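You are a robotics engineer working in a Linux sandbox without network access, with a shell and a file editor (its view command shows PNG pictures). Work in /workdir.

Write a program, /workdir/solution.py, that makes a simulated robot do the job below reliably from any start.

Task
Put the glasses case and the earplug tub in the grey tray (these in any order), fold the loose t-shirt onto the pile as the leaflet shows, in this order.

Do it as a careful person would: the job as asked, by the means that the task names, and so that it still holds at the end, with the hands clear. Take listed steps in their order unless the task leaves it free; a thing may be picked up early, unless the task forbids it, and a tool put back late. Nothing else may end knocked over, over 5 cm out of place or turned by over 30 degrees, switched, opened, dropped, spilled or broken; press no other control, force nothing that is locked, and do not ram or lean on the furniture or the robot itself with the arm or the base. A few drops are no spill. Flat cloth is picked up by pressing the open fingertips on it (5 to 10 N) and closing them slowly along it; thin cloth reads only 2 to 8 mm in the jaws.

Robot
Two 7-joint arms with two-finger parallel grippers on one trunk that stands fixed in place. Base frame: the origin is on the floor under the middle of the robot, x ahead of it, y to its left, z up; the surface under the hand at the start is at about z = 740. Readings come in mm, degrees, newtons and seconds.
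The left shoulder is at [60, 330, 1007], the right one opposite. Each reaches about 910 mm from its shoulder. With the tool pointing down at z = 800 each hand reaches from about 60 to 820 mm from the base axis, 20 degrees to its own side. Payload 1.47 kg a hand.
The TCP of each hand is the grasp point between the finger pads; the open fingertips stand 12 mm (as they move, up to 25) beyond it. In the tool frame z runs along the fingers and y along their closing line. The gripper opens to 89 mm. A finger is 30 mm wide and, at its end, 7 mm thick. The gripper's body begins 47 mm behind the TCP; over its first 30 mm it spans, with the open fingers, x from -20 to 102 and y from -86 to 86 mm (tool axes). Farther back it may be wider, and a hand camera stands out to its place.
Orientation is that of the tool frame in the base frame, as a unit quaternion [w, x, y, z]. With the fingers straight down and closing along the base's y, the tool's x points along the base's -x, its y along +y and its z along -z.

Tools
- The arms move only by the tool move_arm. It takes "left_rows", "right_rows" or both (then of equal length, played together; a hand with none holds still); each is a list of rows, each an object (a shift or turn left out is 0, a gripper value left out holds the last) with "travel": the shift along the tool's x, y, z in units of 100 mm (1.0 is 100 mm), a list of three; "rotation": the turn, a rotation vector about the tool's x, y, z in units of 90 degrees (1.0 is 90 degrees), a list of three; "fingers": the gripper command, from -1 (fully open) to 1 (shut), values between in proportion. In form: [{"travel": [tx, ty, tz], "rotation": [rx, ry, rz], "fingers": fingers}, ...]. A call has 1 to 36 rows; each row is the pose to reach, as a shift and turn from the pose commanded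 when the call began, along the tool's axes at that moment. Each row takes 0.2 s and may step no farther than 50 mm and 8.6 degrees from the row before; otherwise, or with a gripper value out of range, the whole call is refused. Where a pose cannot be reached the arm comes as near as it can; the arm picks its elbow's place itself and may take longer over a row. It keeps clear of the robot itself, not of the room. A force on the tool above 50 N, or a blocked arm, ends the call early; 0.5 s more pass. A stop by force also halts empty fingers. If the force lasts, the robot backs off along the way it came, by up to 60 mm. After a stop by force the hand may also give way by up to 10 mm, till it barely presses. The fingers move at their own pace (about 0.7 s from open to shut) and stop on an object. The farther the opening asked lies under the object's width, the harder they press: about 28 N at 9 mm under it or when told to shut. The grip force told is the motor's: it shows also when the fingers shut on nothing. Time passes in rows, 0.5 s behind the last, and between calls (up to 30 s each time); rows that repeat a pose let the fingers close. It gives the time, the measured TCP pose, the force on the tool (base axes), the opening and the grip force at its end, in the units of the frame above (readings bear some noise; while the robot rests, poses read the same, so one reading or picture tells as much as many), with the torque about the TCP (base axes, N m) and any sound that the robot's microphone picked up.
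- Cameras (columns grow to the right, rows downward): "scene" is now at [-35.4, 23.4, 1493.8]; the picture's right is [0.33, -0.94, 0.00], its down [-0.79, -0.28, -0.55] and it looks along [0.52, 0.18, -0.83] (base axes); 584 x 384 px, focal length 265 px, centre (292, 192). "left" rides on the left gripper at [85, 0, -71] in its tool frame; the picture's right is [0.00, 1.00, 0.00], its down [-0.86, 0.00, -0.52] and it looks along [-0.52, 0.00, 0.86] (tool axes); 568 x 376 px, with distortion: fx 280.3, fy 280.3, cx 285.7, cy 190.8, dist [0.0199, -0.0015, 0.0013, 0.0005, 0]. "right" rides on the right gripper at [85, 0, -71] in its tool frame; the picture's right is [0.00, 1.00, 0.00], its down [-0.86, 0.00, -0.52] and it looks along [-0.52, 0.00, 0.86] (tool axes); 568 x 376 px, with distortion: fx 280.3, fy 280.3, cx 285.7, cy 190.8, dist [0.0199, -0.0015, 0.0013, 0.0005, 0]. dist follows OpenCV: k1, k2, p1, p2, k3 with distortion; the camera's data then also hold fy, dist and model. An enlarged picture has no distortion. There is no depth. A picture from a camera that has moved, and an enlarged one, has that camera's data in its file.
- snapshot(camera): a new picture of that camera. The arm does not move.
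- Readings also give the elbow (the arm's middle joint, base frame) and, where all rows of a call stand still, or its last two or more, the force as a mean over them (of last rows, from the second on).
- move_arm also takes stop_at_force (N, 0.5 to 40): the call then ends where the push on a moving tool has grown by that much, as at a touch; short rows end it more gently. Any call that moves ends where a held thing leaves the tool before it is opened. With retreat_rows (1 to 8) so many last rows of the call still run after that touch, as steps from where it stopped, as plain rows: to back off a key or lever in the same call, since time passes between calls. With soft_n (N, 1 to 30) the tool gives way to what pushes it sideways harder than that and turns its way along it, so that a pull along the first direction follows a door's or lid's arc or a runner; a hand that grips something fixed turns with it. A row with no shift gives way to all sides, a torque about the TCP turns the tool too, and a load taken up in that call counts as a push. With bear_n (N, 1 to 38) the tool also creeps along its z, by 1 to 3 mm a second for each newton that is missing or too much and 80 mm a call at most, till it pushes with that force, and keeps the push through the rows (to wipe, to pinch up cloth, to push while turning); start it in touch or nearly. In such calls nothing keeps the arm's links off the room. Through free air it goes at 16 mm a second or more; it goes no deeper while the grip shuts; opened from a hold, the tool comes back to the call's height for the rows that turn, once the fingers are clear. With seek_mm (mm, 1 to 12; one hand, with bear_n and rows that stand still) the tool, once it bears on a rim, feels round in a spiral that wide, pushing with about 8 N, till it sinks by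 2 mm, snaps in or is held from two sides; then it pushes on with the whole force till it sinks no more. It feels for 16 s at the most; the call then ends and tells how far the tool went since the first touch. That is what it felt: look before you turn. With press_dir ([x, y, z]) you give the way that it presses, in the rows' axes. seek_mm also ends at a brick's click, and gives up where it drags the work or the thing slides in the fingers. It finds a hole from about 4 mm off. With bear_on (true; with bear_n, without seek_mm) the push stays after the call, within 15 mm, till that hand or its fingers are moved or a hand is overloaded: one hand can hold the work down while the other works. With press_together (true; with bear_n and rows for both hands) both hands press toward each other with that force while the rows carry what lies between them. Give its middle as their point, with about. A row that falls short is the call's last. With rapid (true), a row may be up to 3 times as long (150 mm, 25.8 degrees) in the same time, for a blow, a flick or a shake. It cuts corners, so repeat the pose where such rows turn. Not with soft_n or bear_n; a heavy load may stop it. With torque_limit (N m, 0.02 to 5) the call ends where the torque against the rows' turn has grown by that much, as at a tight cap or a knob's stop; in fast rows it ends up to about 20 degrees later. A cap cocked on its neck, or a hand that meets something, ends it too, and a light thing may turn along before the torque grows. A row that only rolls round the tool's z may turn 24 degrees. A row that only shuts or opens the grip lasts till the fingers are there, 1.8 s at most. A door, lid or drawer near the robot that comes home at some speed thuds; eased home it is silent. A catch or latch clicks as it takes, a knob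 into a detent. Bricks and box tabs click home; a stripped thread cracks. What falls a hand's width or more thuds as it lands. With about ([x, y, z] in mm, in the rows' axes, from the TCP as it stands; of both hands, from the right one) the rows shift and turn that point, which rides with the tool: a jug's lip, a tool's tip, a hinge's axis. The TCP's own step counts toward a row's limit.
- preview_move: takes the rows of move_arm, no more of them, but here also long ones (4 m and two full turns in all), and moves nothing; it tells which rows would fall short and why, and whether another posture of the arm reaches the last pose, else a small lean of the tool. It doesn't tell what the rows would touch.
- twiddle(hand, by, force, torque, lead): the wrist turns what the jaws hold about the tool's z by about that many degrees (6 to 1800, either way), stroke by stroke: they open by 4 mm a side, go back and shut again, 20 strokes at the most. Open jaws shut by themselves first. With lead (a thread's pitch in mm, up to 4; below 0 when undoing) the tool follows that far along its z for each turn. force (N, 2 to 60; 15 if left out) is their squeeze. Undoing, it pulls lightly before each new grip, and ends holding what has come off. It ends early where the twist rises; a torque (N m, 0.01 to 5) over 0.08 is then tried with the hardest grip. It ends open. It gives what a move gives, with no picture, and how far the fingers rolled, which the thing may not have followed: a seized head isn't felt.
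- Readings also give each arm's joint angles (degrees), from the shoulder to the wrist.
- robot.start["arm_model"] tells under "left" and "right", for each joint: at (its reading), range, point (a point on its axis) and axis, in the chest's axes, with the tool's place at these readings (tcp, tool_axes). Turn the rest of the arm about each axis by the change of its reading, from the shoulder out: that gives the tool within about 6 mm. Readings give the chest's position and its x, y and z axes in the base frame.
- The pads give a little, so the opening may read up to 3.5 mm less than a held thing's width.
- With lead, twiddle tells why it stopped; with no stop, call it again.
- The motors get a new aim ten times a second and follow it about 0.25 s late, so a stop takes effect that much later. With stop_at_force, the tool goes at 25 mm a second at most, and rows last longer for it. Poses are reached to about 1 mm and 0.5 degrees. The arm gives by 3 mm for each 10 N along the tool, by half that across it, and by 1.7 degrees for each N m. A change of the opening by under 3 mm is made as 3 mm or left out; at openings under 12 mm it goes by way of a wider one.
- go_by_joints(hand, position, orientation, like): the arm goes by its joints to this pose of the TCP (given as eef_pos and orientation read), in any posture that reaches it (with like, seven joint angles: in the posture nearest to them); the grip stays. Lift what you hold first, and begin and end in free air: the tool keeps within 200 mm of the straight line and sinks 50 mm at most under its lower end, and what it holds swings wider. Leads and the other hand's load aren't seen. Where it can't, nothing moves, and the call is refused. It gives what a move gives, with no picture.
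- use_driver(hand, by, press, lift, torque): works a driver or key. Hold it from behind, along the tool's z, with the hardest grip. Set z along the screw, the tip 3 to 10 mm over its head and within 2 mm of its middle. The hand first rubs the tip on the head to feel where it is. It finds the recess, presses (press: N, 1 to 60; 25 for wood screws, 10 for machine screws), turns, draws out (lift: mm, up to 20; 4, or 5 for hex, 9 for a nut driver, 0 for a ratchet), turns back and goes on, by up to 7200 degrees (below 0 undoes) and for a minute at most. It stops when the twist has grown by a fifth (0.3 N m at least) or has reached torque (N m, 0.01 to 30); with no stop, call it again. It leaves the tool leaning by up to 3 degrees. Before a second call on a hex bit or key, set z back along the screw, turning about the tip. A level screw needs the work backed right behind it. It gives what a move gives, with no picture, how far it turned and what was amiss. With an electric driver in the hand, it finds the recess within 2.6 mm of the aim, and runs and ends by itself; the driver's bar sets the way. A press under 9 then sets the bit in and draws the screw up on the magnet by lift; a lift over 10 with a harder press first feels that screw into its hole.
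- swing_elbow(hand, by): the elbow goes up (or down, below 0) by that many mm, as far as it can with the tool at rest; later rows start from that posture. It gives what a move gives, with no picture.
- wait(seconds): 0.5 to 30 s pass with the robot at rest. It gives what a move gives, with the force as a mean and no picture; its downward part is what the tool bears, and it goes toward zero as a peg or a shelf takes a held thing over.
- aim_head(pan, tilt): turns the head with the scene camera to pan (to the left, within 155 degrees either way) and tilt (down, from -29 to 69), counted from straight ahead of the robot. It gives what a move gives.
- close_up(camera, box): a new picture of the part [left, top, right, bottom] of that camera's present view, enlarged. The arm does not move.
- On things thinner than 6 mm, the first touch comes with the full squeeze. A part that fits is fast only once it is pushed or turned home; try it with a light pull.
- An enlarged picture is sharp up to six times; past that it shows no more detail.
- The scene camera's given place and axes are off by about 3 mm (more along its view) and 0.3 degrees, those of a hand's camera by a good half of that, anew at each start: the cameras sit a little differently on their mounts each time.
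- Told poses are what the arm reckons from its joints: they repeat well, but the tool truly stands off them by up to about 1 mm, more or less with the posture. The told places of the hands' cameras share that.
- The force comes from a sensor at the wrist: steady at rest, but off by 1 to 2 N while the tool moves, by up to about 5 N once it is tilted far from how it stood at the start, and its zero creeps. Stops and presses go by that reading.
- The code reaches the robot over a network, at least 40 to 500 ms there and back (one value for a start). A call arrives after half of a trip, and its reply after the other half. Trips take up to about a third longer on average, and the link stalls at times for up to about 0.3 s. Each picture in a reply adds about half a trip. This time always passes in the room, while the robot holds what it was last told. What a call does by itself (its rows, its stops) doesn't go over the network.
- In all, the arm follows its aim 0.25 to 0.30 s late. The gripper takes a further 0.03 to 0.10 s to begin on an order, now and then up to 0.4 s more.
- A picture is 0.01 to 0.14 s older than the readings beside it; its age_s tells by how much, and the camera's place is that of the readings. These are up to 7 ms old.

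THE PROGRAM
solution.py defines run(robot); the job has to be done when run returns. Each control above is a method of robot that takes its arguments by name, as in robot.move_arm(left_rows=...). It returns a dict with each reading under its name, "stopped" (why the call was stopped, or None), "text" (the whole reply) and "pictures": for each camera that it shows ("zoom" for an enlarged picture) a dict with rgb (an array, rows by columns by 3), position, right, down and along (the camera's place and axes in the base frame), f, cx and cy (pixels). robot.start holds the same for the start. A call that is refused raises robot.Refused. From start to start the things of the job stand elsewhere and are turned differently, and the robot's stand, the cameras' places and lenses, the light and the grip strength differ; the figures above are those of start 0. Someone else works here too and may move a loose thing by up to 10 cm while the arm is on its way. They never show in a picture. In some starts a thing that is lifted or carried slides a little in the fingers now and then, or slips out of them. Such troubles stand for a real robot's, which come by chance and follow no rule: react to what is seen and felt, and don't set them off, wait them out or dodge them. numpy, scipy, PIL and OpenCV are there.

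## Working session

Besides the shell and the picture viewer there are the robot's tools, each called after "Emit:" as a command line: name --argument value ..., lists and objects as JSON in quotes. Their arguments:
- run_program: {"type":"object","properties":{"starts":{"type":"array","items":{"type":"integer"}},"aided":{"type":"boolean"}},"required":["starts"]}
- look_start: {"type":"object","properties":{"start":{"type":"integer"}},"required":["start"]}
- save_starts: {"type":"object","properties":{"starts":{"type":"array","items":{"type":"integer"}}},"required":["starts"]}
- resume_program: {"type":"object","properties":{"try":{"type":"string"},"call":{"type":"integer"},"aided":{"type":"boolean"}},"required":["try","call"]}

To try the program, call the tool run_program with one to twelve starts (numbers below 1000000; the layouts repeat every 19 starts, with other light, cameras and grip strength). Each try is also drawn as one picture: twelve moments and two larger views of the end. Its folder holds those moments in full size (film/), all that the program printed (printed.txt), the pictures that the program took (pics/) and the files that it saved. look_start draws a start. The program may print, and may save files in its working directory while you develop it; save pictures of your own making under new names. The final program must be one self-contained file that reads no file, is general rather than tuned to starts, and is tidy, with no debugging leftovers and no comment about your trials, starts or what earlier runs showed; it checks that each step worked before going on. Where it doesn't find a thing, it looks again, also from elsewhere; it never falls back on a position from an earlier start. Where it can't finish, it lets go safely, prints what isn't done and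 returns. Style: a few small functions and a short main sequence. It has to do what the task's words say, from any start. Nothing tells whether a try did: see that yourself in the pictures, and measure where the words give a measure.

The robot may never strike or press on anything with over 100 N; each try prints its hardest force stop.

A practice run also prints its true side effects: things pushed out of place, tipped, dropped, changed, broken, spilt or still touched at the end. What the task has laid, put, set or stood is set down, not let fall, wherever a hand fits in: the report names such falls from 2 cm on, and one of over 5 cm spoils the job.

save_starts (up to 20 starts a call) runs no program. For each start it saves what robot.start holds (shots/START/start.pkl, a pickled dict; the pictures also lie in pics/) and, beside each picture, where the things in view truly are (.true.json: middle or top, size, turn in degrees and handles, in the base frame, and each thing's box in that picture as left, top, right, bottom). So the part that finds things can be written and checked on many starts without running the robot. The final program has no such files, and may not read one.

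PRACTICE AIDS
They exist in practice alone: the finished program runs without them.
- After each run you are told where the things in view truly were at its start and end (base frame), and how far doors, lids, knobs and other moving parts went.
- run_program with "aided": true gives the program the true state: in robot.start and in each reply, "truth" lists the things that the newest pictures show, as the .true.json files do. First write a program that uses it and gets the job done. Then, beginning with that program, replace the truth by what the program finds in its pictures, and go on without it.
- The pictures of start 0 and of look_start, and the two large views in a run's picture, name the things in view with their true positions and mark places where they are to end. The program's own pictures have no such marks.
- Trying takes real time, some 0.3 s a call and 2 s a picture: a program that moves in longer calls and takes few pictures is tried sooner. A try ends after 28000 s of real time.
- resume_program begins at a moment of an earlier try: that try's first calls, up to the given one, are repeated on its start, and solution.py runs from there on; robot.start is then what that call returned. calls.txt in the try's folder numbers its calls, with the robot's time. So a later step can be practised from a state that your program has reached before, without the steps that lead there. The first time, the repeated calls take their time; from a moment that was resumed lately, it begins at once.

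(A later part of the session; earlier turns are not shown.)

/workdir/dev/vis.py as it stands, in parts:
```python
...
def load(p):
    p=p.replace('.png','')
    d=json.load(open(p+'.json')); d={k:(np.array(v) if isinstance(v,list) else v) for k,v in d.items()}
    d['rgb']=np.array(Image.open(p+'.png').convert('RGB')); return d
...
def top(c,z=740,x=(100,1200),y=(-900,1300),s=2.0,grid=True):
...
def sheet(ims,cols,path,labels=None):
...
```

View /tmp/p.png

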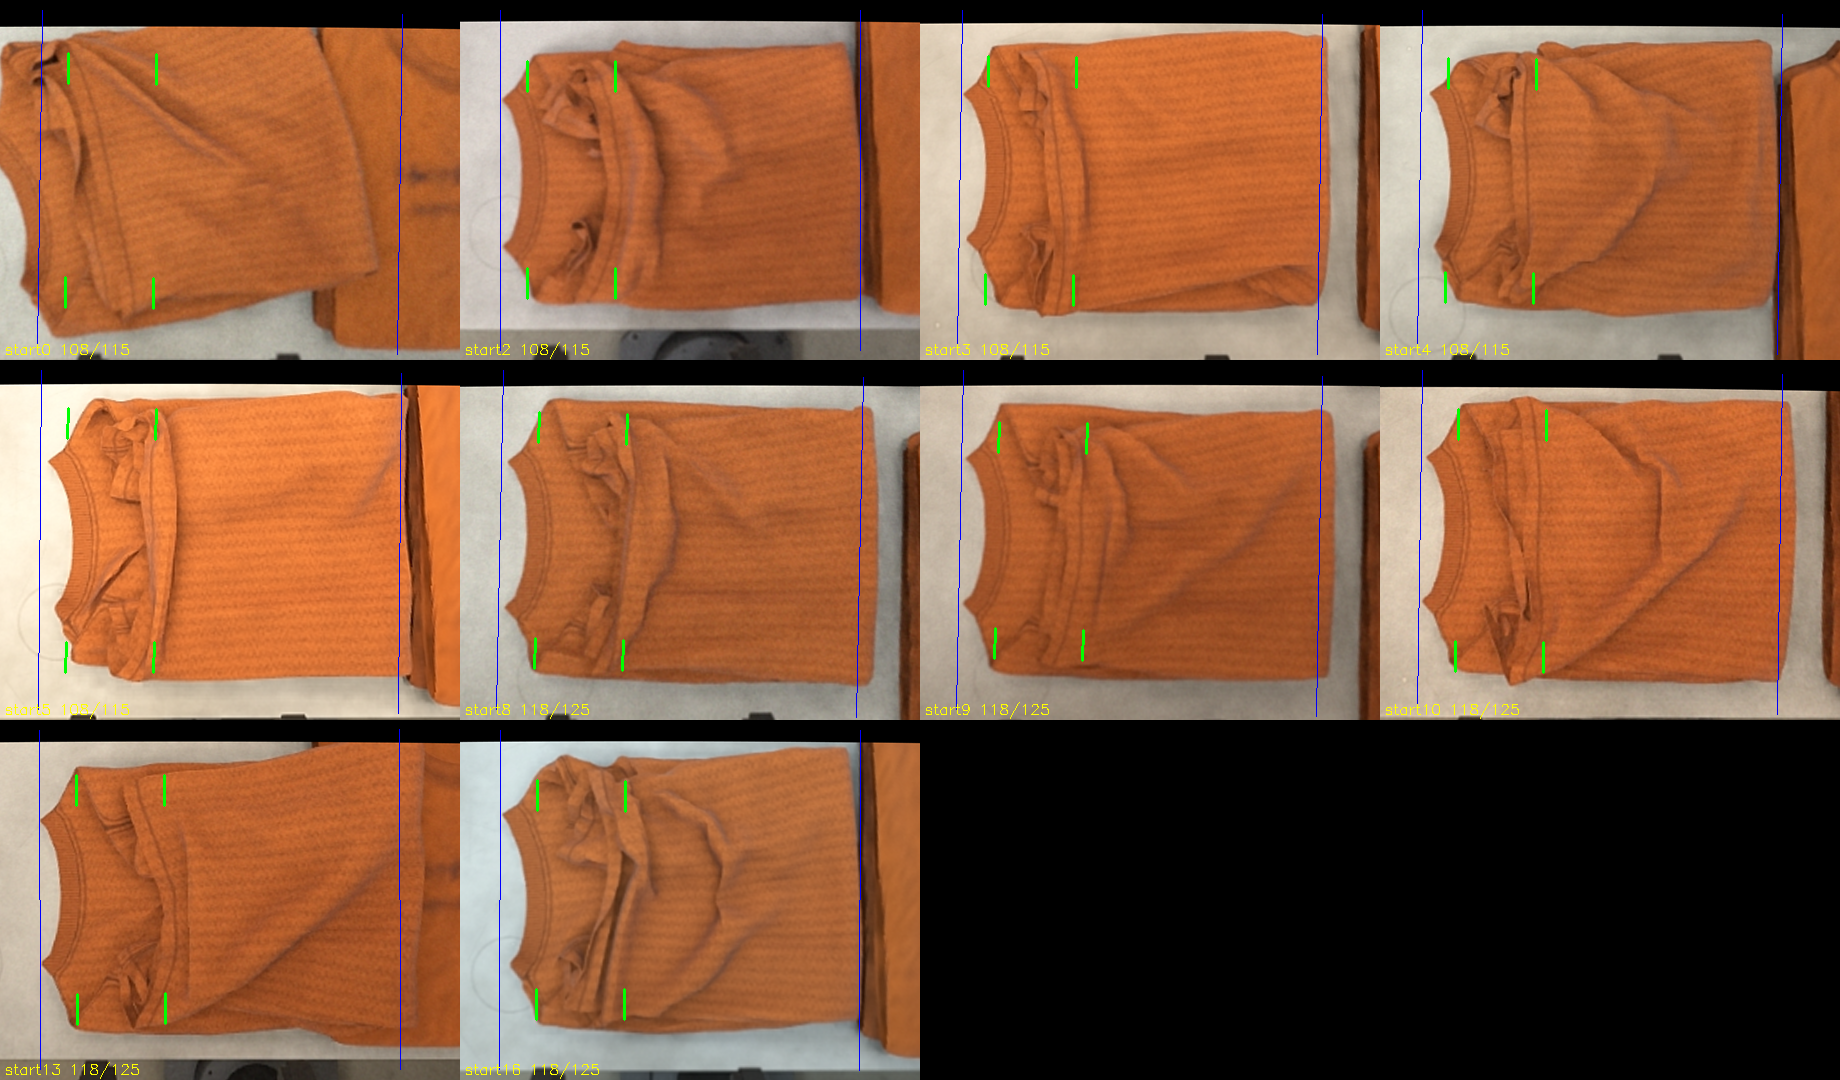

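```bash
cd /workdir; for s in 0 13 3; do sed -n '/> fold_hem/,/> lay_on_pile/p' runs/043_start$s/log.txt | cut -c1-230 | sed 's/J\[[^]]*\]//g' | tail -18; done; ls runs/043_start0/pics | tail -32 | grep png; ls runs/043_start0/film
```

```text
   169 close_up scene
      truth {'top_z': 785.0, 'own_corners': [[570.0, 111.0, 750.0], [446.0, 112.0, 746.0], [504.0, 585.0, 745.0], [505.0, 646.0, 762.0]], 'neck': [470.0, 754.0, 742.0]}
   170 move_arm n8 t=347.5 rt=1422 |l [ 450.  402. 1054.] F[ 0. -0.  0.] w39.7  |r [ 451. -251. 1054.] F[-0.  0. -0.] w40.0    
  = measure_strip (F([488. 431.],-88.3))
   171 move_arm n9 t=350.3 rt=1426 |l [622. 104. 893.] F[ 0. -0.  0.] w39.7  |r [383.  80. 895.] F[-0.  1.  0.] w40.0    
   172 snapshot left
   173 snapshot right
   174 move_arm n4 t=352.6 rt=1432 |l [611. 109. 780.] F[-0. -0.  0.] w47.7  |r [375.  87. 780.] F[-0.  0. -1.] w48.0    
   175 move_arm n8 t=354.9 rt=1454 |l [610. 109. 767.] F[-2. -2.  7.] w48.3  |r [376.  91. 769.] F[-2. -3.  8.] w48.6    
   176 move_arm n10 t=357.6 rt=1488 |l [610. 134. 767.] F[ 0. -2.  7.] w6.4  |r [376. 115. 767.] F[-0. -2.  6.] w5.1    
   177 move_arm n24 t=364.0 rt=1612 |l [ 560.  -44. 1068.] F[-0. -0. -0.] w4.5  |r [ 320.  -54. 1071.] F[-0.  0. -0.] w4.8    
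   178 snapshot left
   179 move_arm n13 t=368.5 rt=1674 |l [554. 202. 789.] F[-0. -1.  0.] w4.5  |r [316. 195. 790.] F[-0.  0.  0.] w4.8    
   180 move_arm n3 t=370.0 rt=1694 |l [555. 223. 789.] F[ 0. -1.  0.] w40.0  |r [316. 215. 790.] F[ 0.  0. -0.] w40.0    
   181 move_arm n11 t=373.0 rt=1739 |l [557. 296. 840.] F[-0. -1. -0.] w40.0  |r [316. 288. 840.] F[-0.  1.  0.] w39.7    
   182 move_arm n2 t=374.3 rt=1762 |l [558. 296. 915.] F[ 0. -0.  0.] w40.0  |r [316. 288. 914.] F[-0. -0.  0.] w40.0    
  = fold_hem (F([437. 306.],-90.7),224.00)
> lay_on_pile @182 F([ 449. -113.],-0.4) F([437. 306.],-90.7) 224.00
   166 close_up scene
      truth {'top_z': 786.0, 'own_corners': [[545.0, 94.0, 752.0], [449.0, 83.0, 751.0], [527.0, 577.0, 753.0], [572.0, 651.0, 758.0]], 'neck': [492.0, 749.0, 742.0]}
   167 move_arm n8 t=345.3 rt=1661 |l [ 449.  402. 1054.] F[ 0. -0. -0.] w39.6  |r [ 450. -250. 1055.] F[-0.  1. -0.] w40.0    
  = measure_strip (F([503. 428.],-87.6))
   168 move_arm n9 t=348.1 rt=1663 |l [613.  88. 894.] F[ 0. -0. -0.] w39.6  |r [405.  83. 894.] F[-0.  1. -0.] w40.0    
   169 snapshot left
   170 snapshot right
   171 move_arm n4 t=351.6 rt=1673 |l [614.  94. 780.] F[ 0. -0. -0.] w47.5  |r [404.  90. 780.] F[-0.  1. -0.] w47.9    
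   172 move_arm n8 t=354.0 rt=1694 |l [615.  94. 767.] F[-1. -2.  6.] w47.9  |r [405.  93. 768.] F[-1. -2.  7.] w49.0    
   173 move_arm n10 t=356.8 rt=1738 |l [614. 119. 766.] F[ 1. -3.  6.] w4.3  |r [404. 119. 767.] F[-0. -2.  7.] w6.1    
   174 move_arm n24 t=363.2 rt=1852 |l [ 591.  -48. 1070.] F[ 0. -0. -0.] w4.0  |r [ 376.  -49. 1070.] F[-0.  1. -0.] w4.3    
   175 snapshot left
   176 move_arm n13 t=367.3 rt=1921 |l [576. 182. 790.] F[ 0. -0.  0.] w4.0  |r [360. 183. 789.] F[ 0.  0. -0.] w4.3    
   177 move_arm n3 t=368.7 rt=1944 |l [576. 201. 790.] F[ 0. -0.  0.] w40.0  |r [360. 202. 789.] F[-0.  1. -0.] w39.6    
   178 move_arm n11 t=372.6 rt=1971 |l [577. 276. 839.] F[ 0. -0.  0.] w40.0  |r [359. 278. 839.] F[-0.  0. -0.] w39.6    
   179 move_arm n2 t=373.9 rt=1972 |l [578. 275. 915.] F[ 0. -0.  0.] w40.0  |r [358. 277. 914.] F[-0.  1.  0.] w39.6    
  = fold_hem (F([468. 300.],-89.8),218.24)
> lay_on_pile @179 F([ 500. -109.],-0.5) F([468. 300.],-89.8) 218.24
   167 close_up scene
      truth {'top_z': 769.0, 'own_corners': [[531.0, 54.0, 750.0], [436.0, 58.0, 747.0], [506.0, 539.0, 745.0], [553.0, 624.0, 755.0]], 'neck': [467.0, 711.0, 748.0]}
   168 move_arm n8 t=324.3 rt=1556 |l [ 450.  401. 1053.] F[-0.  0.  0.] w40.5  |r [ 449. -250. 1053.] F[-0.  0.  0.] w39.6    
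  = measure_strip (F([478. 391.],-87.5))
   169 move_arm n10 t=326.9 rt=1559 |l [596.  54. 895.] F[0. 0. 1.] w40.5  |r [381.  48. 894.] F[-0.  0.  0.] w39.6    
   170 snapshot left
   171 snapshot right
   172 move_arm n4 t=329.7 rt=1581 |l [588.  53. 779.] F[0. 0. 0.] w48.5  |r [378.  48. 780.] F[-0.  0.  1.] w47.6    
   173 move_arm n8 t=331.9 rt=1608 |l [588.  52. 768.] F[-2. -2.  7.] w49.1  |r [378.  51. 768.] F[-2. -2.  7.] w48.5    
   174 move_arm n10 t=334.5 rt=1640 |l [588.  77. 768.] F[-0. -2.  8.] w5.6  |r [377.  76. 768.] F[-0. -2.  7.] w6.8    
   175 move_arm n23 t=340.1 rt=1719 |l [ 550.  -49. 1069.] F[-0. -0. -0.] w3.6  |r [ 330.  -48. 1072.] F[ 0. -0.  0.] w4.4    
   176 snapshot left
   177 move_arm n13 t=343.8 rt=1789 |l [547. 174. 790.] F[-0. -0.  1.] w3.6  |r [328. 179. 789.] F[ 0. -0.  1.] w4.4    
   178 move_arm n3 t=346.0 rt=1829 |l [547. 194. 790.] F[-0.  0.  0.] w39.6  |r [329. 200. 789.] F[ 0. -0.  1.] w39.6    
   179 move_arm n11 t=349.0 rt=1859 |l [547. 267. 839.] F[-0.  0. -0.] w39.6  |r [328. 273. 840.] F[0. 0. 0.] w39.6    
   180 move_arm n2 t=350.8 rt=1861 |l [547. 267. 914.] F[ 0. -0.  0.] w39.6  |r [329. 273. 914.] F[-0.  0.  0.] w39.6    
  = fold_hem (F([438. 284.],-90.8),218.56)
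> lay_on_pile @180 F([ 452. -260.],-0.5) F([438. 284.],-90.8) 218.56
176_scene.png
177_zoom.png
180_left.png
181_right.png
198_scene.png
199_zoom.png
202_left.png
203_right.png
209_left.png
217_left.png
239_right.png
241_right.png
243_right.png
245_right.png
246_scene.png
252_scene.png
00_0s.png
01_20s.png
02_52s.png
03_78s.png
04_99s.png
05_136s.png
06_166s.png
07_228s.png
08_277s.png
09_339s.png
10_440s.png
11_450s.png
```

```bash
cd /workdir; cat dev/zooms.py; python3 dev/zooms.py 043 17,7 0.5 2>&1 | tail -3; grep -E "^>|  = " runs/043_start17/log.txt | sed -n '/spread_out/,$p' | cut -c1-200
```

```text
"""zooms.py RUN starts [mm/px] [slice] -> /tmp/a.png : every bench zoom of a try, from above"""
import sys,glob,re,pickle; sys.path.insert(0,'/workdir/dev')
from vis import *
run=sys.argv[1]; S=float(sys.argv[3]) if len(sys.argv)>3 else 3.5
ims=[];labels=[]
for s in sys.argv[2].split(','):
    d=f'/workdir/runs/{run}_start{s}'
    px,py=next(v['frames'][0][0] for v in pickle.load(open(d+'/steps.pkl','rb')).values() if v['frames'])
    Z=[p for p in sorted(glob.glob(d+'/pics/*zoom.png'),key=lambda p:int(p.split('/')[-1].split('_')[0]))]
    Z=[p for p in Z if np.all(np.abs(project(load(p),[px,py+800,740])-[292,192])<[292,192])]
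    if len(sys.argv)>4: Z=eval('Z['+sys.argv[4]+']')
    for p in Z: ims.append(top(load(p),z=744,x=(px-240,px+400),y=(py+100,py+1000),s=S,grid=False)); labels.append(s+':'+p.split('/')[-1][:3])
sheet(ims,max(1,1800//ims[0].shape[1]),'/tmp/a.png',labels)
```

```bash
cd /workdir; python3 - <<'E'
import sys; sys.path.insert(0,'/workdir/dev')
from vis import *
d='runs/043_start0/pics/'
ims=[top(load(d+n),z=744,x=(200,750),y=(-150,500),s=1.2,grid=True) for n in ('209_left.png','217_left.png')]
ims.append(top(load(d+'199_zoom.png'),z=744,x=(200,750),y=(0,850),s=1.2,grid=True))
import cv2
sheet([cv2.resize(i,(ims[0].shape[1],ims[0].shape[0])) for i in ims],3,'/tmp/b.png',['collar','packet','strip'])
E
python3 dev/zooms.py 043 17,7 2.2
```

```text
(no output)
```

View /tmp/b.png

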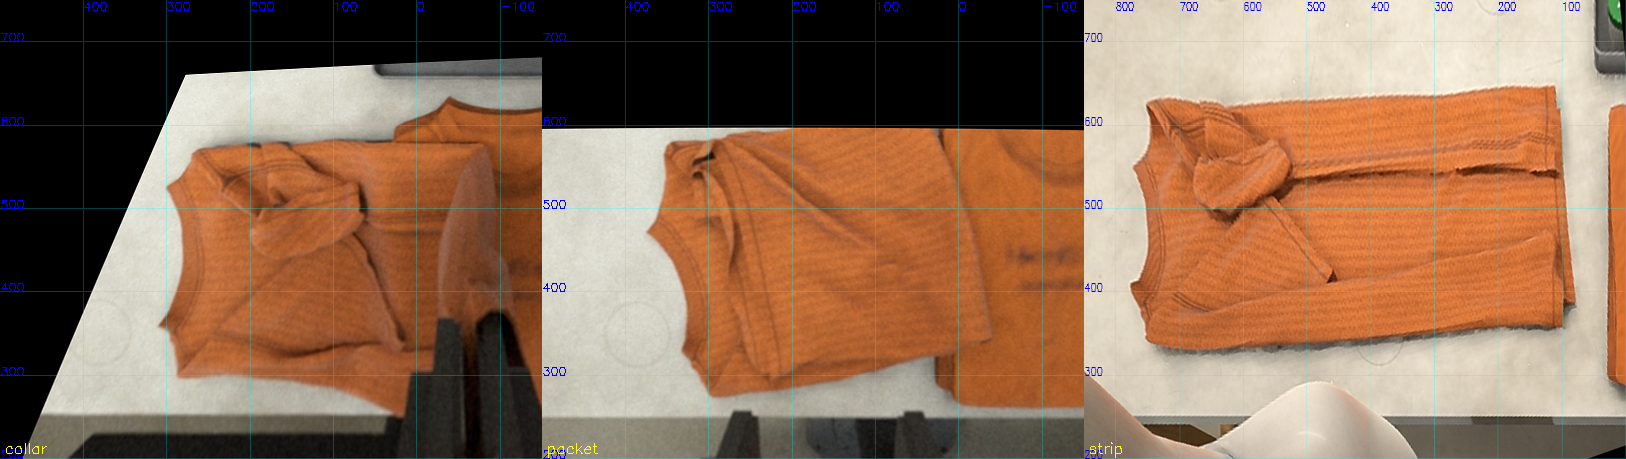

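View /tmp/a.png

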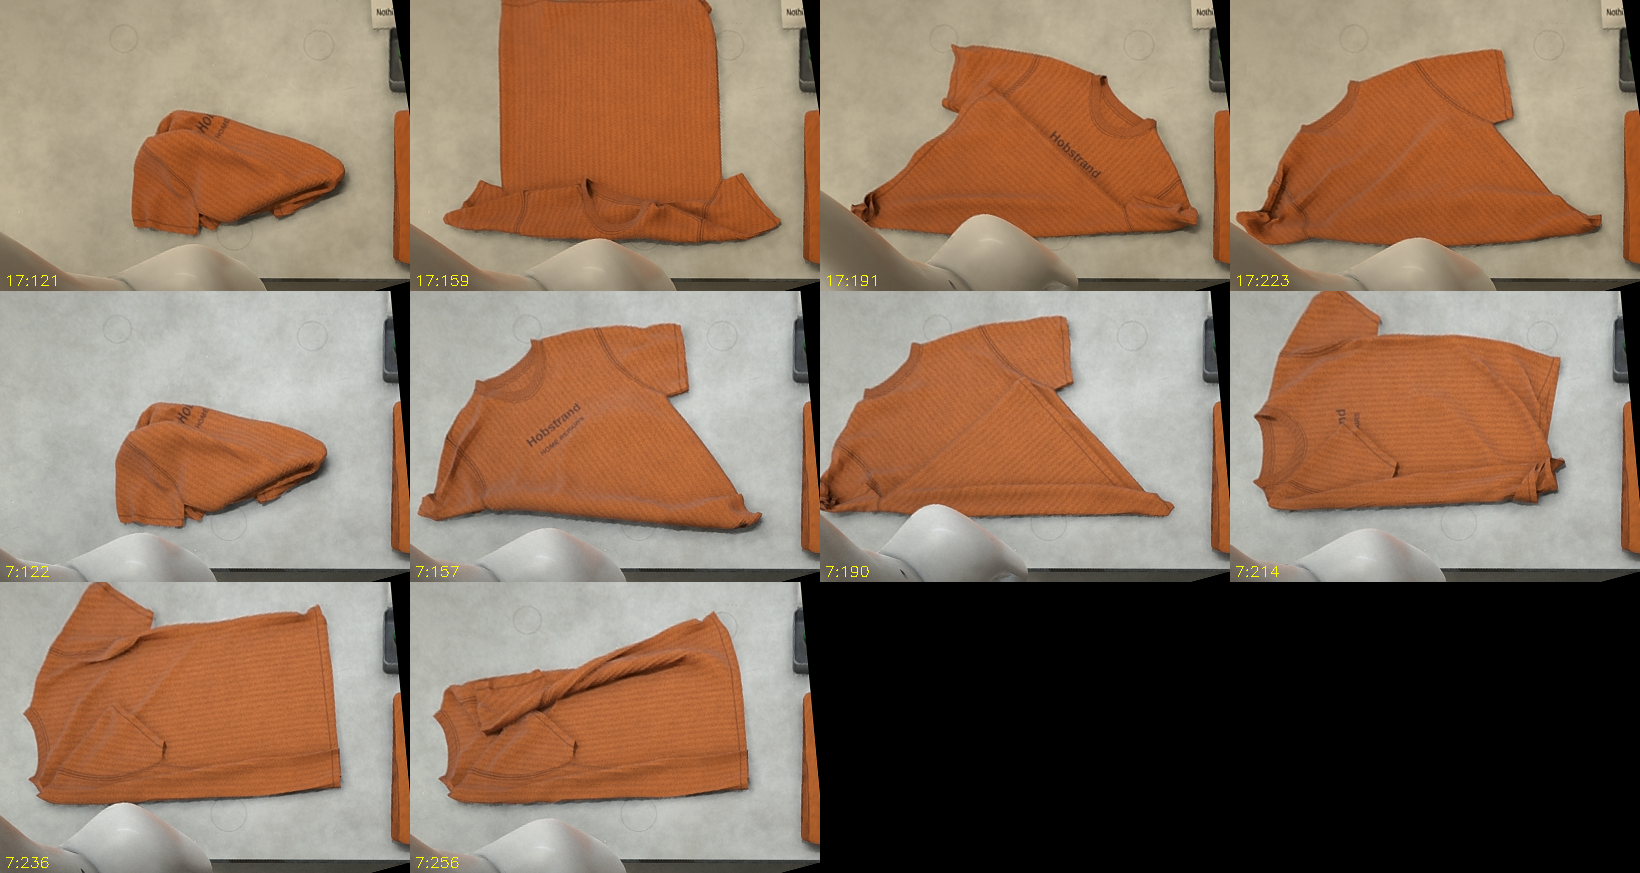

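```bash
cd /workdir; python3 - <<'E'
import re,glob,collections
out=collections.defaultdict(list)
for f in sorted(glob.glob('runs/03[5-9]_start*/log.txt')+glob.glob('runs/04[0-3]_start*/log.txt')):
    L=open(f).read().split('\n'); step=''
    for i,l in enumerate(L):
        if l.startswith('> '): step=l.split()[1]
        if ' move_arm n3 ' in l and i>0 and ' n7 ' in L[i-1]:
            w=dict(re.findall(r'\|(\w) \[[^]]*\] F\[[^]]*\] w([\d.]+)',l))
            nx=next((x for x in L[i+1:] if 'move_arm' in x),'')
            w2=dict(re.findall(r'\|(\w) \[[^]]*\] F\[[^]]*\] w([\d.]+)',nx))
            for h in w: out[step,h].append((float(w[h]),float(w2.get(h,-1)),f.split('/')[1]))
for k,v in out.items():
    v.sort(); print(k,len(v),'median',v[len(v)//2][0],[x for x in v[:7]])
    print('    after:',sorted([(b,a,c) for a,b,c in v if b>=0])[:6])
E
cat dev/t_cal.py | head -40; python3 dev/t_cal.py 043
```

```text
('trail', 'l') 157 median 5.6 [(0.0, 0.0, '039_start6'), (1.6, 1.6, '040_start5'), (2.7, 2.7, '040_start2'), (2.9, 2.9, '040_start0'), (2.9, 2.9, '040_start14'), (3.1, 3.1, '040_start4'), (3.4, 3.4, '039_start8')]
    after: [(0.0, 0.0, '039_start6'), (1.6, 1.6, '040_start5'), (2.0, 4.1, '039_start3'), (2.0, 4.1, '040_start4'), (2.7, 2.7, '040_start2'), (2.7, 6.1, '039_start1')]
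('stretch_out', 'r') 144 median 5.4 [(2.4, 2.4, '037_start17'), (2.4, 2.4, '039_start5'), (2.6, 2.6, '040_start0'), (2.8, 2.8, '038_start17'), (2.8, 2.8, '039_start17'), (3.0, 3.0, '040_start1'), (3.2, 2.9, '037_start0')]
    after: [(2.3, 3.4, '039_start8'), (2.3, 7.6, '037_start1'), (2.4, 2.4, '037_start17'), (2.4, 2.4, '039_start5'), (2.4, 4.1, '040_start4'), (2.4, 4.5, '037_start2')]
('turn_over', 'l') 84 median 4.4 [(2.9, 2.9, '042_start13'), (3.0, 3.0, '040_start8'), (3.1, 3.1, '042_start11'), (3.4, 3.4, '039_start8'), (3.5, 2.6, '042_start0'), (3.5, 3.1, '043_start16'), (3.5, 3.5, '037_start14')]
    after: [(2.4, 3.9, '037_start2'), (2.4, 4.0, '039_start17'), (2.4, 4.4, '042_start17'), (2.4, 4.4, '043_start4'), (2.6, 3.5, '042_start0'), (2.6, 3.8, '043_start0')]
('turn_over', 'r') 84 median 4.4 [(2.4, 2.0, '042_start17'), (2.8, 2.4, '042_start17'), (2.8, 2.8, '043_start7'), (3.0, 2.7, '040_start1'), (3.0, 2.7, '040_start8'), (3.2, 2.8, '042_start17'), (3.4, 3.4, '039_start8')]
    after: [(2.0, 2.4, '042_start17'), (2.4, 2.8, '042_start17'), (2.7, 3.0, '040_start1'), (2.7, 3.0, '040_start8'), (2.7, 6.0, '038_start10'), (2.8, 2.8, '043_start7')]
('fold_far_side', 'l') 63 median 4.1 [(2.9, 2.5, '040_start13'), (3.2, 2.2, '039_start13'), (3.2, 3.2, '037_start13'), (3.2, 3.2, '038_start3'), (3.2, 3.2, '040_start6'), (3.4, 3.4, '039_start8'), (3.5, 3.5, '039_start14')]
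    after: [(2.2, 3.2, '039_start13'), (2.5, 2.9, '040_start13'), (2.6, 4.5, '039_start0'), (3.2, 3.2, '037_start13'), (3.2, 3.2, '038_start3'), (3.2, 3.2, '040_start6')]
('fold_far_side', 'r') 63 median 3.6 [(1.6, 0.8, '043_start7'), (1.6, 1.2, '039_start6'), (2.0, 0.0, '038_start10'), (2.0, 2.0, '039_start17'), (2.1, 2.1, '037_start2'), (2.2, 1.1, '037_start13'), (2.7, 1.1, '038_start1')]
    after: [(0.0, 2.0, '038_start10'), (0.8, 1.6, '043_start7'), (1.1, 2.2, '037_start13'), (1.1, 2.7, '038_start1'), (1.2, 1.6, '039_start6'), (1.9, 3.8, '043_start0')]
('clear_pile', 'r') 13 median 6.5 [(3.6, -1.0, '039_start13'), (4.0, -1.0, '039_start5'), (4.2, -1.0, '039_start8'), (5.1, -1.0, '039_start4'), (5.3, -1.0, '039_start1'), (6.1, -1.0, '039_start14'), (6.5, -1.0, '039_start10')]
    after: []
('smooth_down', 'r') 2 median 36.0 [(36.0, 36.0, '039_start10'), (36.0, 36.0, '039_start10')]
    after: [(36.0, 36.0, '039_start10'), (36.0, 36.0, '039_start10')]
('fold_shirt', 'l') 8 median 8.0 [(2.3, -1.0, '040_start8'), (6.3, -1.0, '040_start2'), (6.7, -1.0, '040_start0'), (6.8, -1.0, '040_start4'), (8.0, -1.0, '040_start5'), (8.4, -1.0, '040_start1'), (8.4, -1.0, '040_start6')]
    after: []
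import sys,pickle; sys.path.insert(0,'/workdir/dev')
from cshow import *
for r in sys.argv[1].split(','):
  R=pickle.load(open(f'/tmp/scans_{r}.pkl','rb'))
  for n,h,c,t,(o,a) in R:
    m=measures(h,c)
    if m is None: continue
    e,st,med=m
    print(n,'x',e[:,0],'y',e[:,1],'size',e[1]-e[0],'st',np.array(st),'med',med, 'T',t)
043_start0:0 x [-157.  187.] y [-157.  157.] size [344. 314.] st [21. 10. 30. 24.] med 28.0 T {'top_z': 855.0, 'own_corners': [[546.0, -34.0, 842.0], [588.0, -170.0, 802.0], [498.0, -75.0, 790.0], [546.0, -69.0, 833.0]], 'neck': [489.0, -169.0, 802.0]}
043_start2:0 x [-179.  175.] y [-133.  141.] size [354. 274.] st [ 8.  8. 12. 16.] med 22.0 T {'top_z': 824.0, 'own_corners': [[714.0, -151.0, 792.0], [677.0, -242.0, 789.0], [523.0, -180.0, 792.0], [638.0, -94.0, 787.0]], 'neck': [716.0, -204.0, 785.0]}
043_start2:1 x [-169.  181.] y [-131.  143.] size [350. 274.] st [ 4. 10.  4. 14.] med 22.0 T {'top_z': 817.0, 'own_corners': [[723.0, -155.0, 790.0], [678.0, -243.0, 790.0], [530.0, -179.0, 794.0], [649.0, -94.0, 789.0]], 'neck': [718.0, -208.0, 781.0]}
043_start2:2 x [-169.  179.] y [-131.  143.] size [348. 274.] st [ 4. 10.  6. 12.] med 22.0 T {'top_z': 815.0, 'own_corners': [[723.0, -155.0, 790.0], [678.0, -243.0, 790.0], [529.0, -178.0, 790.0], [648.0, -93.0, 789.0]], 'neck': [718.0, -208.0, 781.0]}
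043_start2:3 x [-167.  191.] y [-133.  145.] size [358. 278.] st [ 6. 10.  4. 18.] med 22.0 T {'top_z': 816.0, 'own_corners': [[729.0, -157.0, 789.0], [679.0, -244.0, 789.0], [538.0, -178.0, 791.0], [657.0, -94.0, 786.0]], 'neck': [725.0, -210.0, 782.0]}
043_start2:4 x [-167.  189.] y [-129.  145.] size [356. 274.] st [ 2. 12.  4. 18.] med 22.0 T {'top_z': 815.0, 'own_corners': [[729.0, -157.0, 789.0], [679.0, -243.0, 790.0], [538.0, -178.0, 791.0], [657.0, -94.0, 786.0]], 'neck': [725.0, -210.0, 782.0]}
043_start3:0 x [-175.  179.] y [-139.  157.] size [354. 296.] st [ 6. 10.  8. 24.] med 22.0 T {'top_z': 819.0, 'own_corners': [[583.0, -187.0, 796.0], [592.0, -298.0, 786.0], [439.0, -223.0, 790.0], [539.0, -157.0, 789.0]], 'neck': [609.0, -239.0, 781.0]}
043_start3:1 x [-167.  177.] y [-143.  157.] size [344. 300.] st [ 6.  6.  2. 10.] med 22.0 T {'top_z': 813.0, 'own_corners': [[585.0, -188.0, 793.0], [593.0, -298.0, 786.0], [441.0, -224.0, 793.0], [541.0, -157.0, 789.0]], 'neck': [619.0, -246.0, 781.0]}
043_start3:2 x [-169.  187.] y [-141.  159.] size [356. 300.] st [ 4. 10.  2. 14.] med 22.0 T {'top_z': 809.0, 'own_corners': [[589.0, -189.0, 793.0], [594.0, -298.0, 786.0], [448.0, -223.0, 793.0], [545.0, -157.0, 789.0]], 'neck': [629.0, -249.0, 781.0]}
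043_start4:0 x [-175.  169.] y [-143.  145.] size [344. 288.] st [ 5.  3.  6. 25.] med 24.0 T {'top_z': 822.0, 'own_corners': [[542.0, -157.0, 790.0], [498.0, -245.0, 791.0], [361.0, -176.0, 806.0], [485.0, -126.0, 794.0]], 'neck': [547.0, -195.0, 781.0]}
043_start4:1 x [-169.  167.] y [-141.  147.] size [336. 288.] st [ 2.  4.  2. 21.] med 22.0 T {'top_z': 817.0, 'own_corners': [[545.0, -161.0, 785.0], [498.0, -246.0, 790.0], [362.0, -178.0, 800.0], [484.0, -126.0, 793.0]], 'neck': [552.0, -198.0, 781.0]}
043_start4:2 x [-167.  173.] y [-141.  147.] size [340. 288.] st [10.  2.  2. 22.] med 24.0 T {'top_z': 817.0, 'own_corners': [[547.0, -162.0, 784.0], [499.0, -245.0, 790.0], [363.0, -178.0, 801.0], [485.0, -125.0, 794.0]], 'neck': [555.0, -200.0, 781.0]}
043_start4:3 x [-169.  185.] y [-139.  145.] size [354. 284.] st [ 6.  2.  2. 30.] med 26.0 T {'top_z': 821.0, 'own_corners': [[546.0, -162.0, 784.0], [501.0, -245.0, 790.0], [369.0, -178.0, 802.0], [487.0, -125.0, 794.0]], 'neck': [569.0, -199.0, 781.0]}
043_start4:4 x [-167.  183.] y [-143.  147.] size [350. 290.] st [ 8.  2.  2. 34.] med 22.0 T {'top_z': 814.0, 'own_corners': [[546.0, -161.0, 784.0], [501.0, -245.0, 789.0], [369.0, -178.0, 802.0], [486.0, -124.0, 794.0]], 'neck': [569.0, -196.0, 781.0]}
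043_start5:0 x [-191.  163.] y [-149.  141.] size [354. 290.] st [ 2.  2. 14. 20.] med 28.0 T {'top_z': 824.0, 'own_corners': [[586.0, -127.0, 788.0], [575.0, -293.0, 783.0], [439.0, -157.0, 807.0], [510.0, -128.0, 793.0]], 'neck': [590.0, -207.0, 781.0]}
043_start5:1 x [-177.  177.] y [-153.  143.] size [354. 296.] st [ 6.  4.  4. 30.] med 24.0 T {'top_z': 813.0, 'own_corners': [[586.0, -128.0, 781.0], [574.0, -293.0, 783.0], [441.0, -158.0, 804.0], [511.0, -128.0, 793.0]], 'neck': [593.0, -208.0, 781.0]}
043_start5:2 x [-175.  181.] y [-151.  143.] size [356. 294.] st [ 4.  2.  8. 24.] med 24.0 T {'top_z': 813.0, 'own_corners': [[586.0, -127.0, 781.0], [575.0, -293.0, 784.0], [445.0, -158.0, 804.0], [512.0, -128.0, 792.0]], 'neck': [605.0, -206.0, 781.0]}
043_start5:3 x [-177.  179.] y [-153.  145.] size [356. 298.] st [ 4.  4. 10. 24.] med 22.0 T {'top_z': 812.0, 'own_corners': [[586.0, -128.0, 781.0], [574.0, -293.0, 784.0], [445.0, -158.0, 804.0], [512.0, -129.0, 793.0]], 'neck': [604.0, -207.0, 781.0]}
043_start5:4 x [-177.  181.] y [-153.  143.] size [358. 296.] st [ 4.  2. 10. 26.] med 22.0 T {'top_z': 813.0, 'own_corners': [[585.0, -128.0, 781.0], [574.0, -294.0, 784.0], [445.0, -158.0, 803.0], [511.0, -129.0, 793.0]], 'neck': [604.0, -206.0, 781.0]}
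043_start8:0 x [-167.  177.] y [-145.  147.] size [344. 292.] st [ 6.  2.  2. 19.] med 24.0 T {'top_z': 818.0, 'own_corners': [[518.0, -179.0, 794.0], [514.0, -293.0, 796.0], [406.0, -226.0, 787.0], [508.0, -189.0, 803.0]], 'neck': [571.0, -251.0, 781.0]}
043_start8:1 x [-167.  175.] y [-143.  147.] size [342. 290.] st [ 4.  4.  2. 16.] med 22.0 T {'top_z': 812.0, 'own_corners': [[516.0, -178.0, 792.0], [515.0, -294.0, 795.0], [407.0, -226.0, 787.0], [510.0, -189.0, 800.0]], 'neck': [581.0, -259.0, 781.0]}
043_start8:2 x [-169.  175.] y [-145.  145.] size [344. 290.] st [ 8.  2.  2. 12.] med 22.0 T {'top_z': 815.0, 'own_corners': [[517.0, -178.0, 792.0], [516.0, -296.0, 790.0], [412.0, -226.0, 787.0], [511.0, -189.0, 800.0]], 'neck': [588.0, -259.0, 780.0]}
043_start8:3 x [-165.  193.] y [-147.  145.] size [358. 292.] st [ 8.  0.  2. 26.] med 22.0 T {'top_z': 812.0, 'own_corners': [[518.0, -179.0, 792.0], [517.0, -298.0, 787.0], [420.0, -226.0, 787.0], [513.0, -189.0, 800.0]], 'neck': [594.0, -258.0, 768.0]}
043_start9:0 x [-167.  189.] y [-149.  139.] size [356. 288.] st [ 8.  8.  2. 17.] med 26.0 T {'top_z': 829.0, 'own_corners': [[541.0, -211.0, 787.0], [513.0, -281.0, 786.0], [397.0, -233.0, 789.0], [501.0, -153.0, 789.0]], 'neck': [589.0, -258.0, 777.0]}
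043_start9:1 x [-167.  191.] y [-151.  139.] size [358. 290.] st [ 6. 12.  2. 20.] med 22.0 T {'top_z': 817.0, 'own_corners': [[541.0, -211.0, 787.0], [513.0, -281.0, 787.0], [397.0, -232.0, 788.0], [501.0, -153.0, 788.0]], 'neck': [590.0, -258.0, 777.0]}
043_start9:2 x [-169.  191.] y [-151.  137.] size [360. 288.] st [ 6. 10.  4. 20.] med 22.0 T {'top_z': 814.0, 'own_corners': [[541.0, -211.0, 787.0], [512.0, -281.0, 788.0], [397.0, -232.0, 788.0], [501.0, -153.0, 788.0]], 'neck': [590.0, -258.0, 778.0]}
043_start9:3 x [-169.  191.] y [-151.  137.] size [360. 288.] st [ 6.  8.  6. 19.] med 24.0 T {'top_z': 814.0, 'own_corners': [[541.0, -211.0, 787.0], [512.0, -281.0, 788.0], [397.0, -232.0, 788.0], [501.0, -153.0, 788.0]], 'neck': [590.0, -258.0, 778.0]}
043_start9:4 x [-167.  193.] y [-153.  139.] size [360. 292.] st [ 9. 10.  4. 22.] med 24.0 T {'top_z': 814.0, 'own_corners': [[541.0, -211.0, 787.0], [512.0, -281.0, 788.0], [397.0, -232.0, 788.0], [501.0, -153.0, 788.0]], 'neck': [590.0, -258.0, 778.0]}
043_start10:0 x [-175.  183.] y [-151.  151.] size [358. 302.] st [ 4.  6. 10. 12.] med 22.0 T {'top_z': 816.0, 'own_corners': [[648.0, -173.0, 794.0], [645.0, -328.0, 784.0], [494.0, -232.0, 785.0], [598.0, -174.0, 790.0]], 'neck': [678.0, -245.0, 781.0]}
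043_start10:1 x [-175.  181.] y [-153.  151.] size [356. 304.] st [ 6.  6. 10. 12.] med 22.0 T {'top_z': 811.0, 'own_corners': [[648.0, -174.0, 793.0], [644.0, -328.0, 784.0], [494.0, -232.0, 785.0], [598.0, -174.0, 790.0]], 'neck': [678.0, -245.0, 781.0]}
043_start10:2 x [-173.  181.] y [-155.  151.] size [354. 306.] st [ 8.  8.  8. 18.] med 18.0 T {'top_z': 811.0, 'own_corners': [[648.0, -174.0, 793.0], [644.0, -328.0, 784.0], [494.0, -232.0, 785.0], [598.0, -174.0, 790.0]], 'neck': [678.0, -246.0, 781.0]}
043_start10:3 x [-167.  185.] y [-149.  149.] size [352. 298.] st [ 6.  6.  2. 20.] med 18.0 T {'top_z': 810.0, 'own_corners': [[651.0, -175.0, 787.0], [645.0, -327.0, 783.0], [504.0, -229.0, 784.0], [600.0, -174.0, 789.0]], 'neck': [690.0, -248.0, 778.0]}
043_start10:4 x [-167.  185.] y [-153.  149.] size [352. 302.] st [ 6.  4.  2. 18.] med 20.0 T {'top_z': 809.0, 'own_corners': [[651.0, -176.0, 787.0], [645.0, -328.0, 783.0], [504.0, -229.0, 784.0], [600.0, -174.0, 789.0]], 'neck': [690.0, -248.0, 778.0]}
043_start13:0 x [-177.  159.] y [-141.  147.] size [336. 288.] st [ 4. 12.  9. 10.] med 30.0 T {'top_z': 828.0, 'own_corners': [[604.0, -9.0, 785.0], [629.0, -165.0, 781.0], [503.0, -73.0, 816.0], [610.0, -23.0, 789.0]], 'neck': [615.0, -111.0, 801.0]}
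043_start13:1 x [-175.  175.] y [-143.  147.] size [350. 290.] st [ 8. 16.  8. 14.] med 28.0 T {'top_z': 834.0, 'own_corners': [[606.0, -10.0, 785.0], [629.0, -164.0, 781.0], [508.0, -74.0, 817.0], [611.0, -24.0, 789.0]], 'neck': [671.0, -116.0, 781.0]}
043_start13:2 x [-167.  181.] y [-143.  147.] size [348. 290.] st [ 6. 13.  2. 14.] med 24.0 T {'top_z': 818.0, 'own_corners': [[607.0, -10.0, 785.0], [630.0, -164.0, 781.0], [514.0, -77.0, 807.0], [613.0, -24.0, 790.0]], 'neck': [687.0, -116.0, 779.0]}
043_start13:3 x [-169.  183.] y [-143.  143.] size [352. 286.] st [ 6. 10.  4. 18.] med 24.0 T {'top_z': 815.0, 'own_corners': [[606.0, -10.0, 785.0], [630.0, -164.0, 781.0], [512.0, -77.0, 807.0], [613.0, -24.0, 790.0]], 'neck': [688.0, -116.0, 779.0]}
043_start13:4 x [-167.  179.] y [-141.  145.] size [346. 286.] st [ 4. 14.  2. 22.] med 22.0 T {'top_z': 814.0, 'own_corners': [[606.0, -11.0, 785.0], [630.0, -165.0, 781.0], [511.0, -79.0, 807.0], [612.0, -25.0, 790.0]], 'neck': [688.0, -116.0, 779.0]}
043_start13:5 x [-167.  179.] y [-145.  143.] size [346. 288.] st [ 8.  8.  2. 15.] med 24.0 T {'top_z': 814.0, 'own_corners': [[605.0, -11.0, 785.0], [630.0, -165.0, 781.0], [511.0, -79.0, 806.0], [612.0, -25.0, 789.0]], 'neck': [688.0, -116.0, 779.0]}
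043_start16:0 x [-167.  181.] y [-141.  149.] size [348. 290.] st [ 4.  2.  2. 26.] med 20.0 T {'top_z': 827.0, 'own_corners': [[592.0, -147.0, 797.0], [601.0, -246.0, 793.0], [451.0, -163.0, 800.0], [533.0, -140.0, 800.0]], 'neck': [612.0, -207.0, 787.0]}
043_start16:1 x [-167.  177.] y [-143.  149.] size [344. 292.] st [ 6.  2.  2. 28.] med 20.0 T {'top_z': 818.0, 'own_corners': [[591.0, -146.0, 791.0], [599.0, -242.0, 786.0], [449.0, -163.0, 800.0], [531.0, -139.0, 801.0]], 'neck': [610.0, -205.0, 781.0]}
043_start16:2 x [-167.  171.] y [-145.  149.] size [338. 294.] st [ 8.  2.  4. 16.] med 20.0 T {'top_z': 811.0, 'own_corners': [[590.0, -146.0, 787.0], [599.0, -241.0, 785.0], [450.0, -163.0, 800.0], [532.0, -139.0, 800.0]], 'neck': [615.0, -207.0, 781.0]}
043_start16:3 x [-165.  177.] y [-143.  149.] size [342. 292.] st [ 6.  4.  2. 22.] med 18.0 T {'top_z': 812.0, 'own_corners': [[594.0, -147.0, 787.0], [600.0, -241.0, 784.0], [453.0, -162.0, 800.0], [533.0, -139.0, 800.0]], 'neck': [616.0, -207.0, 781.0]}
```

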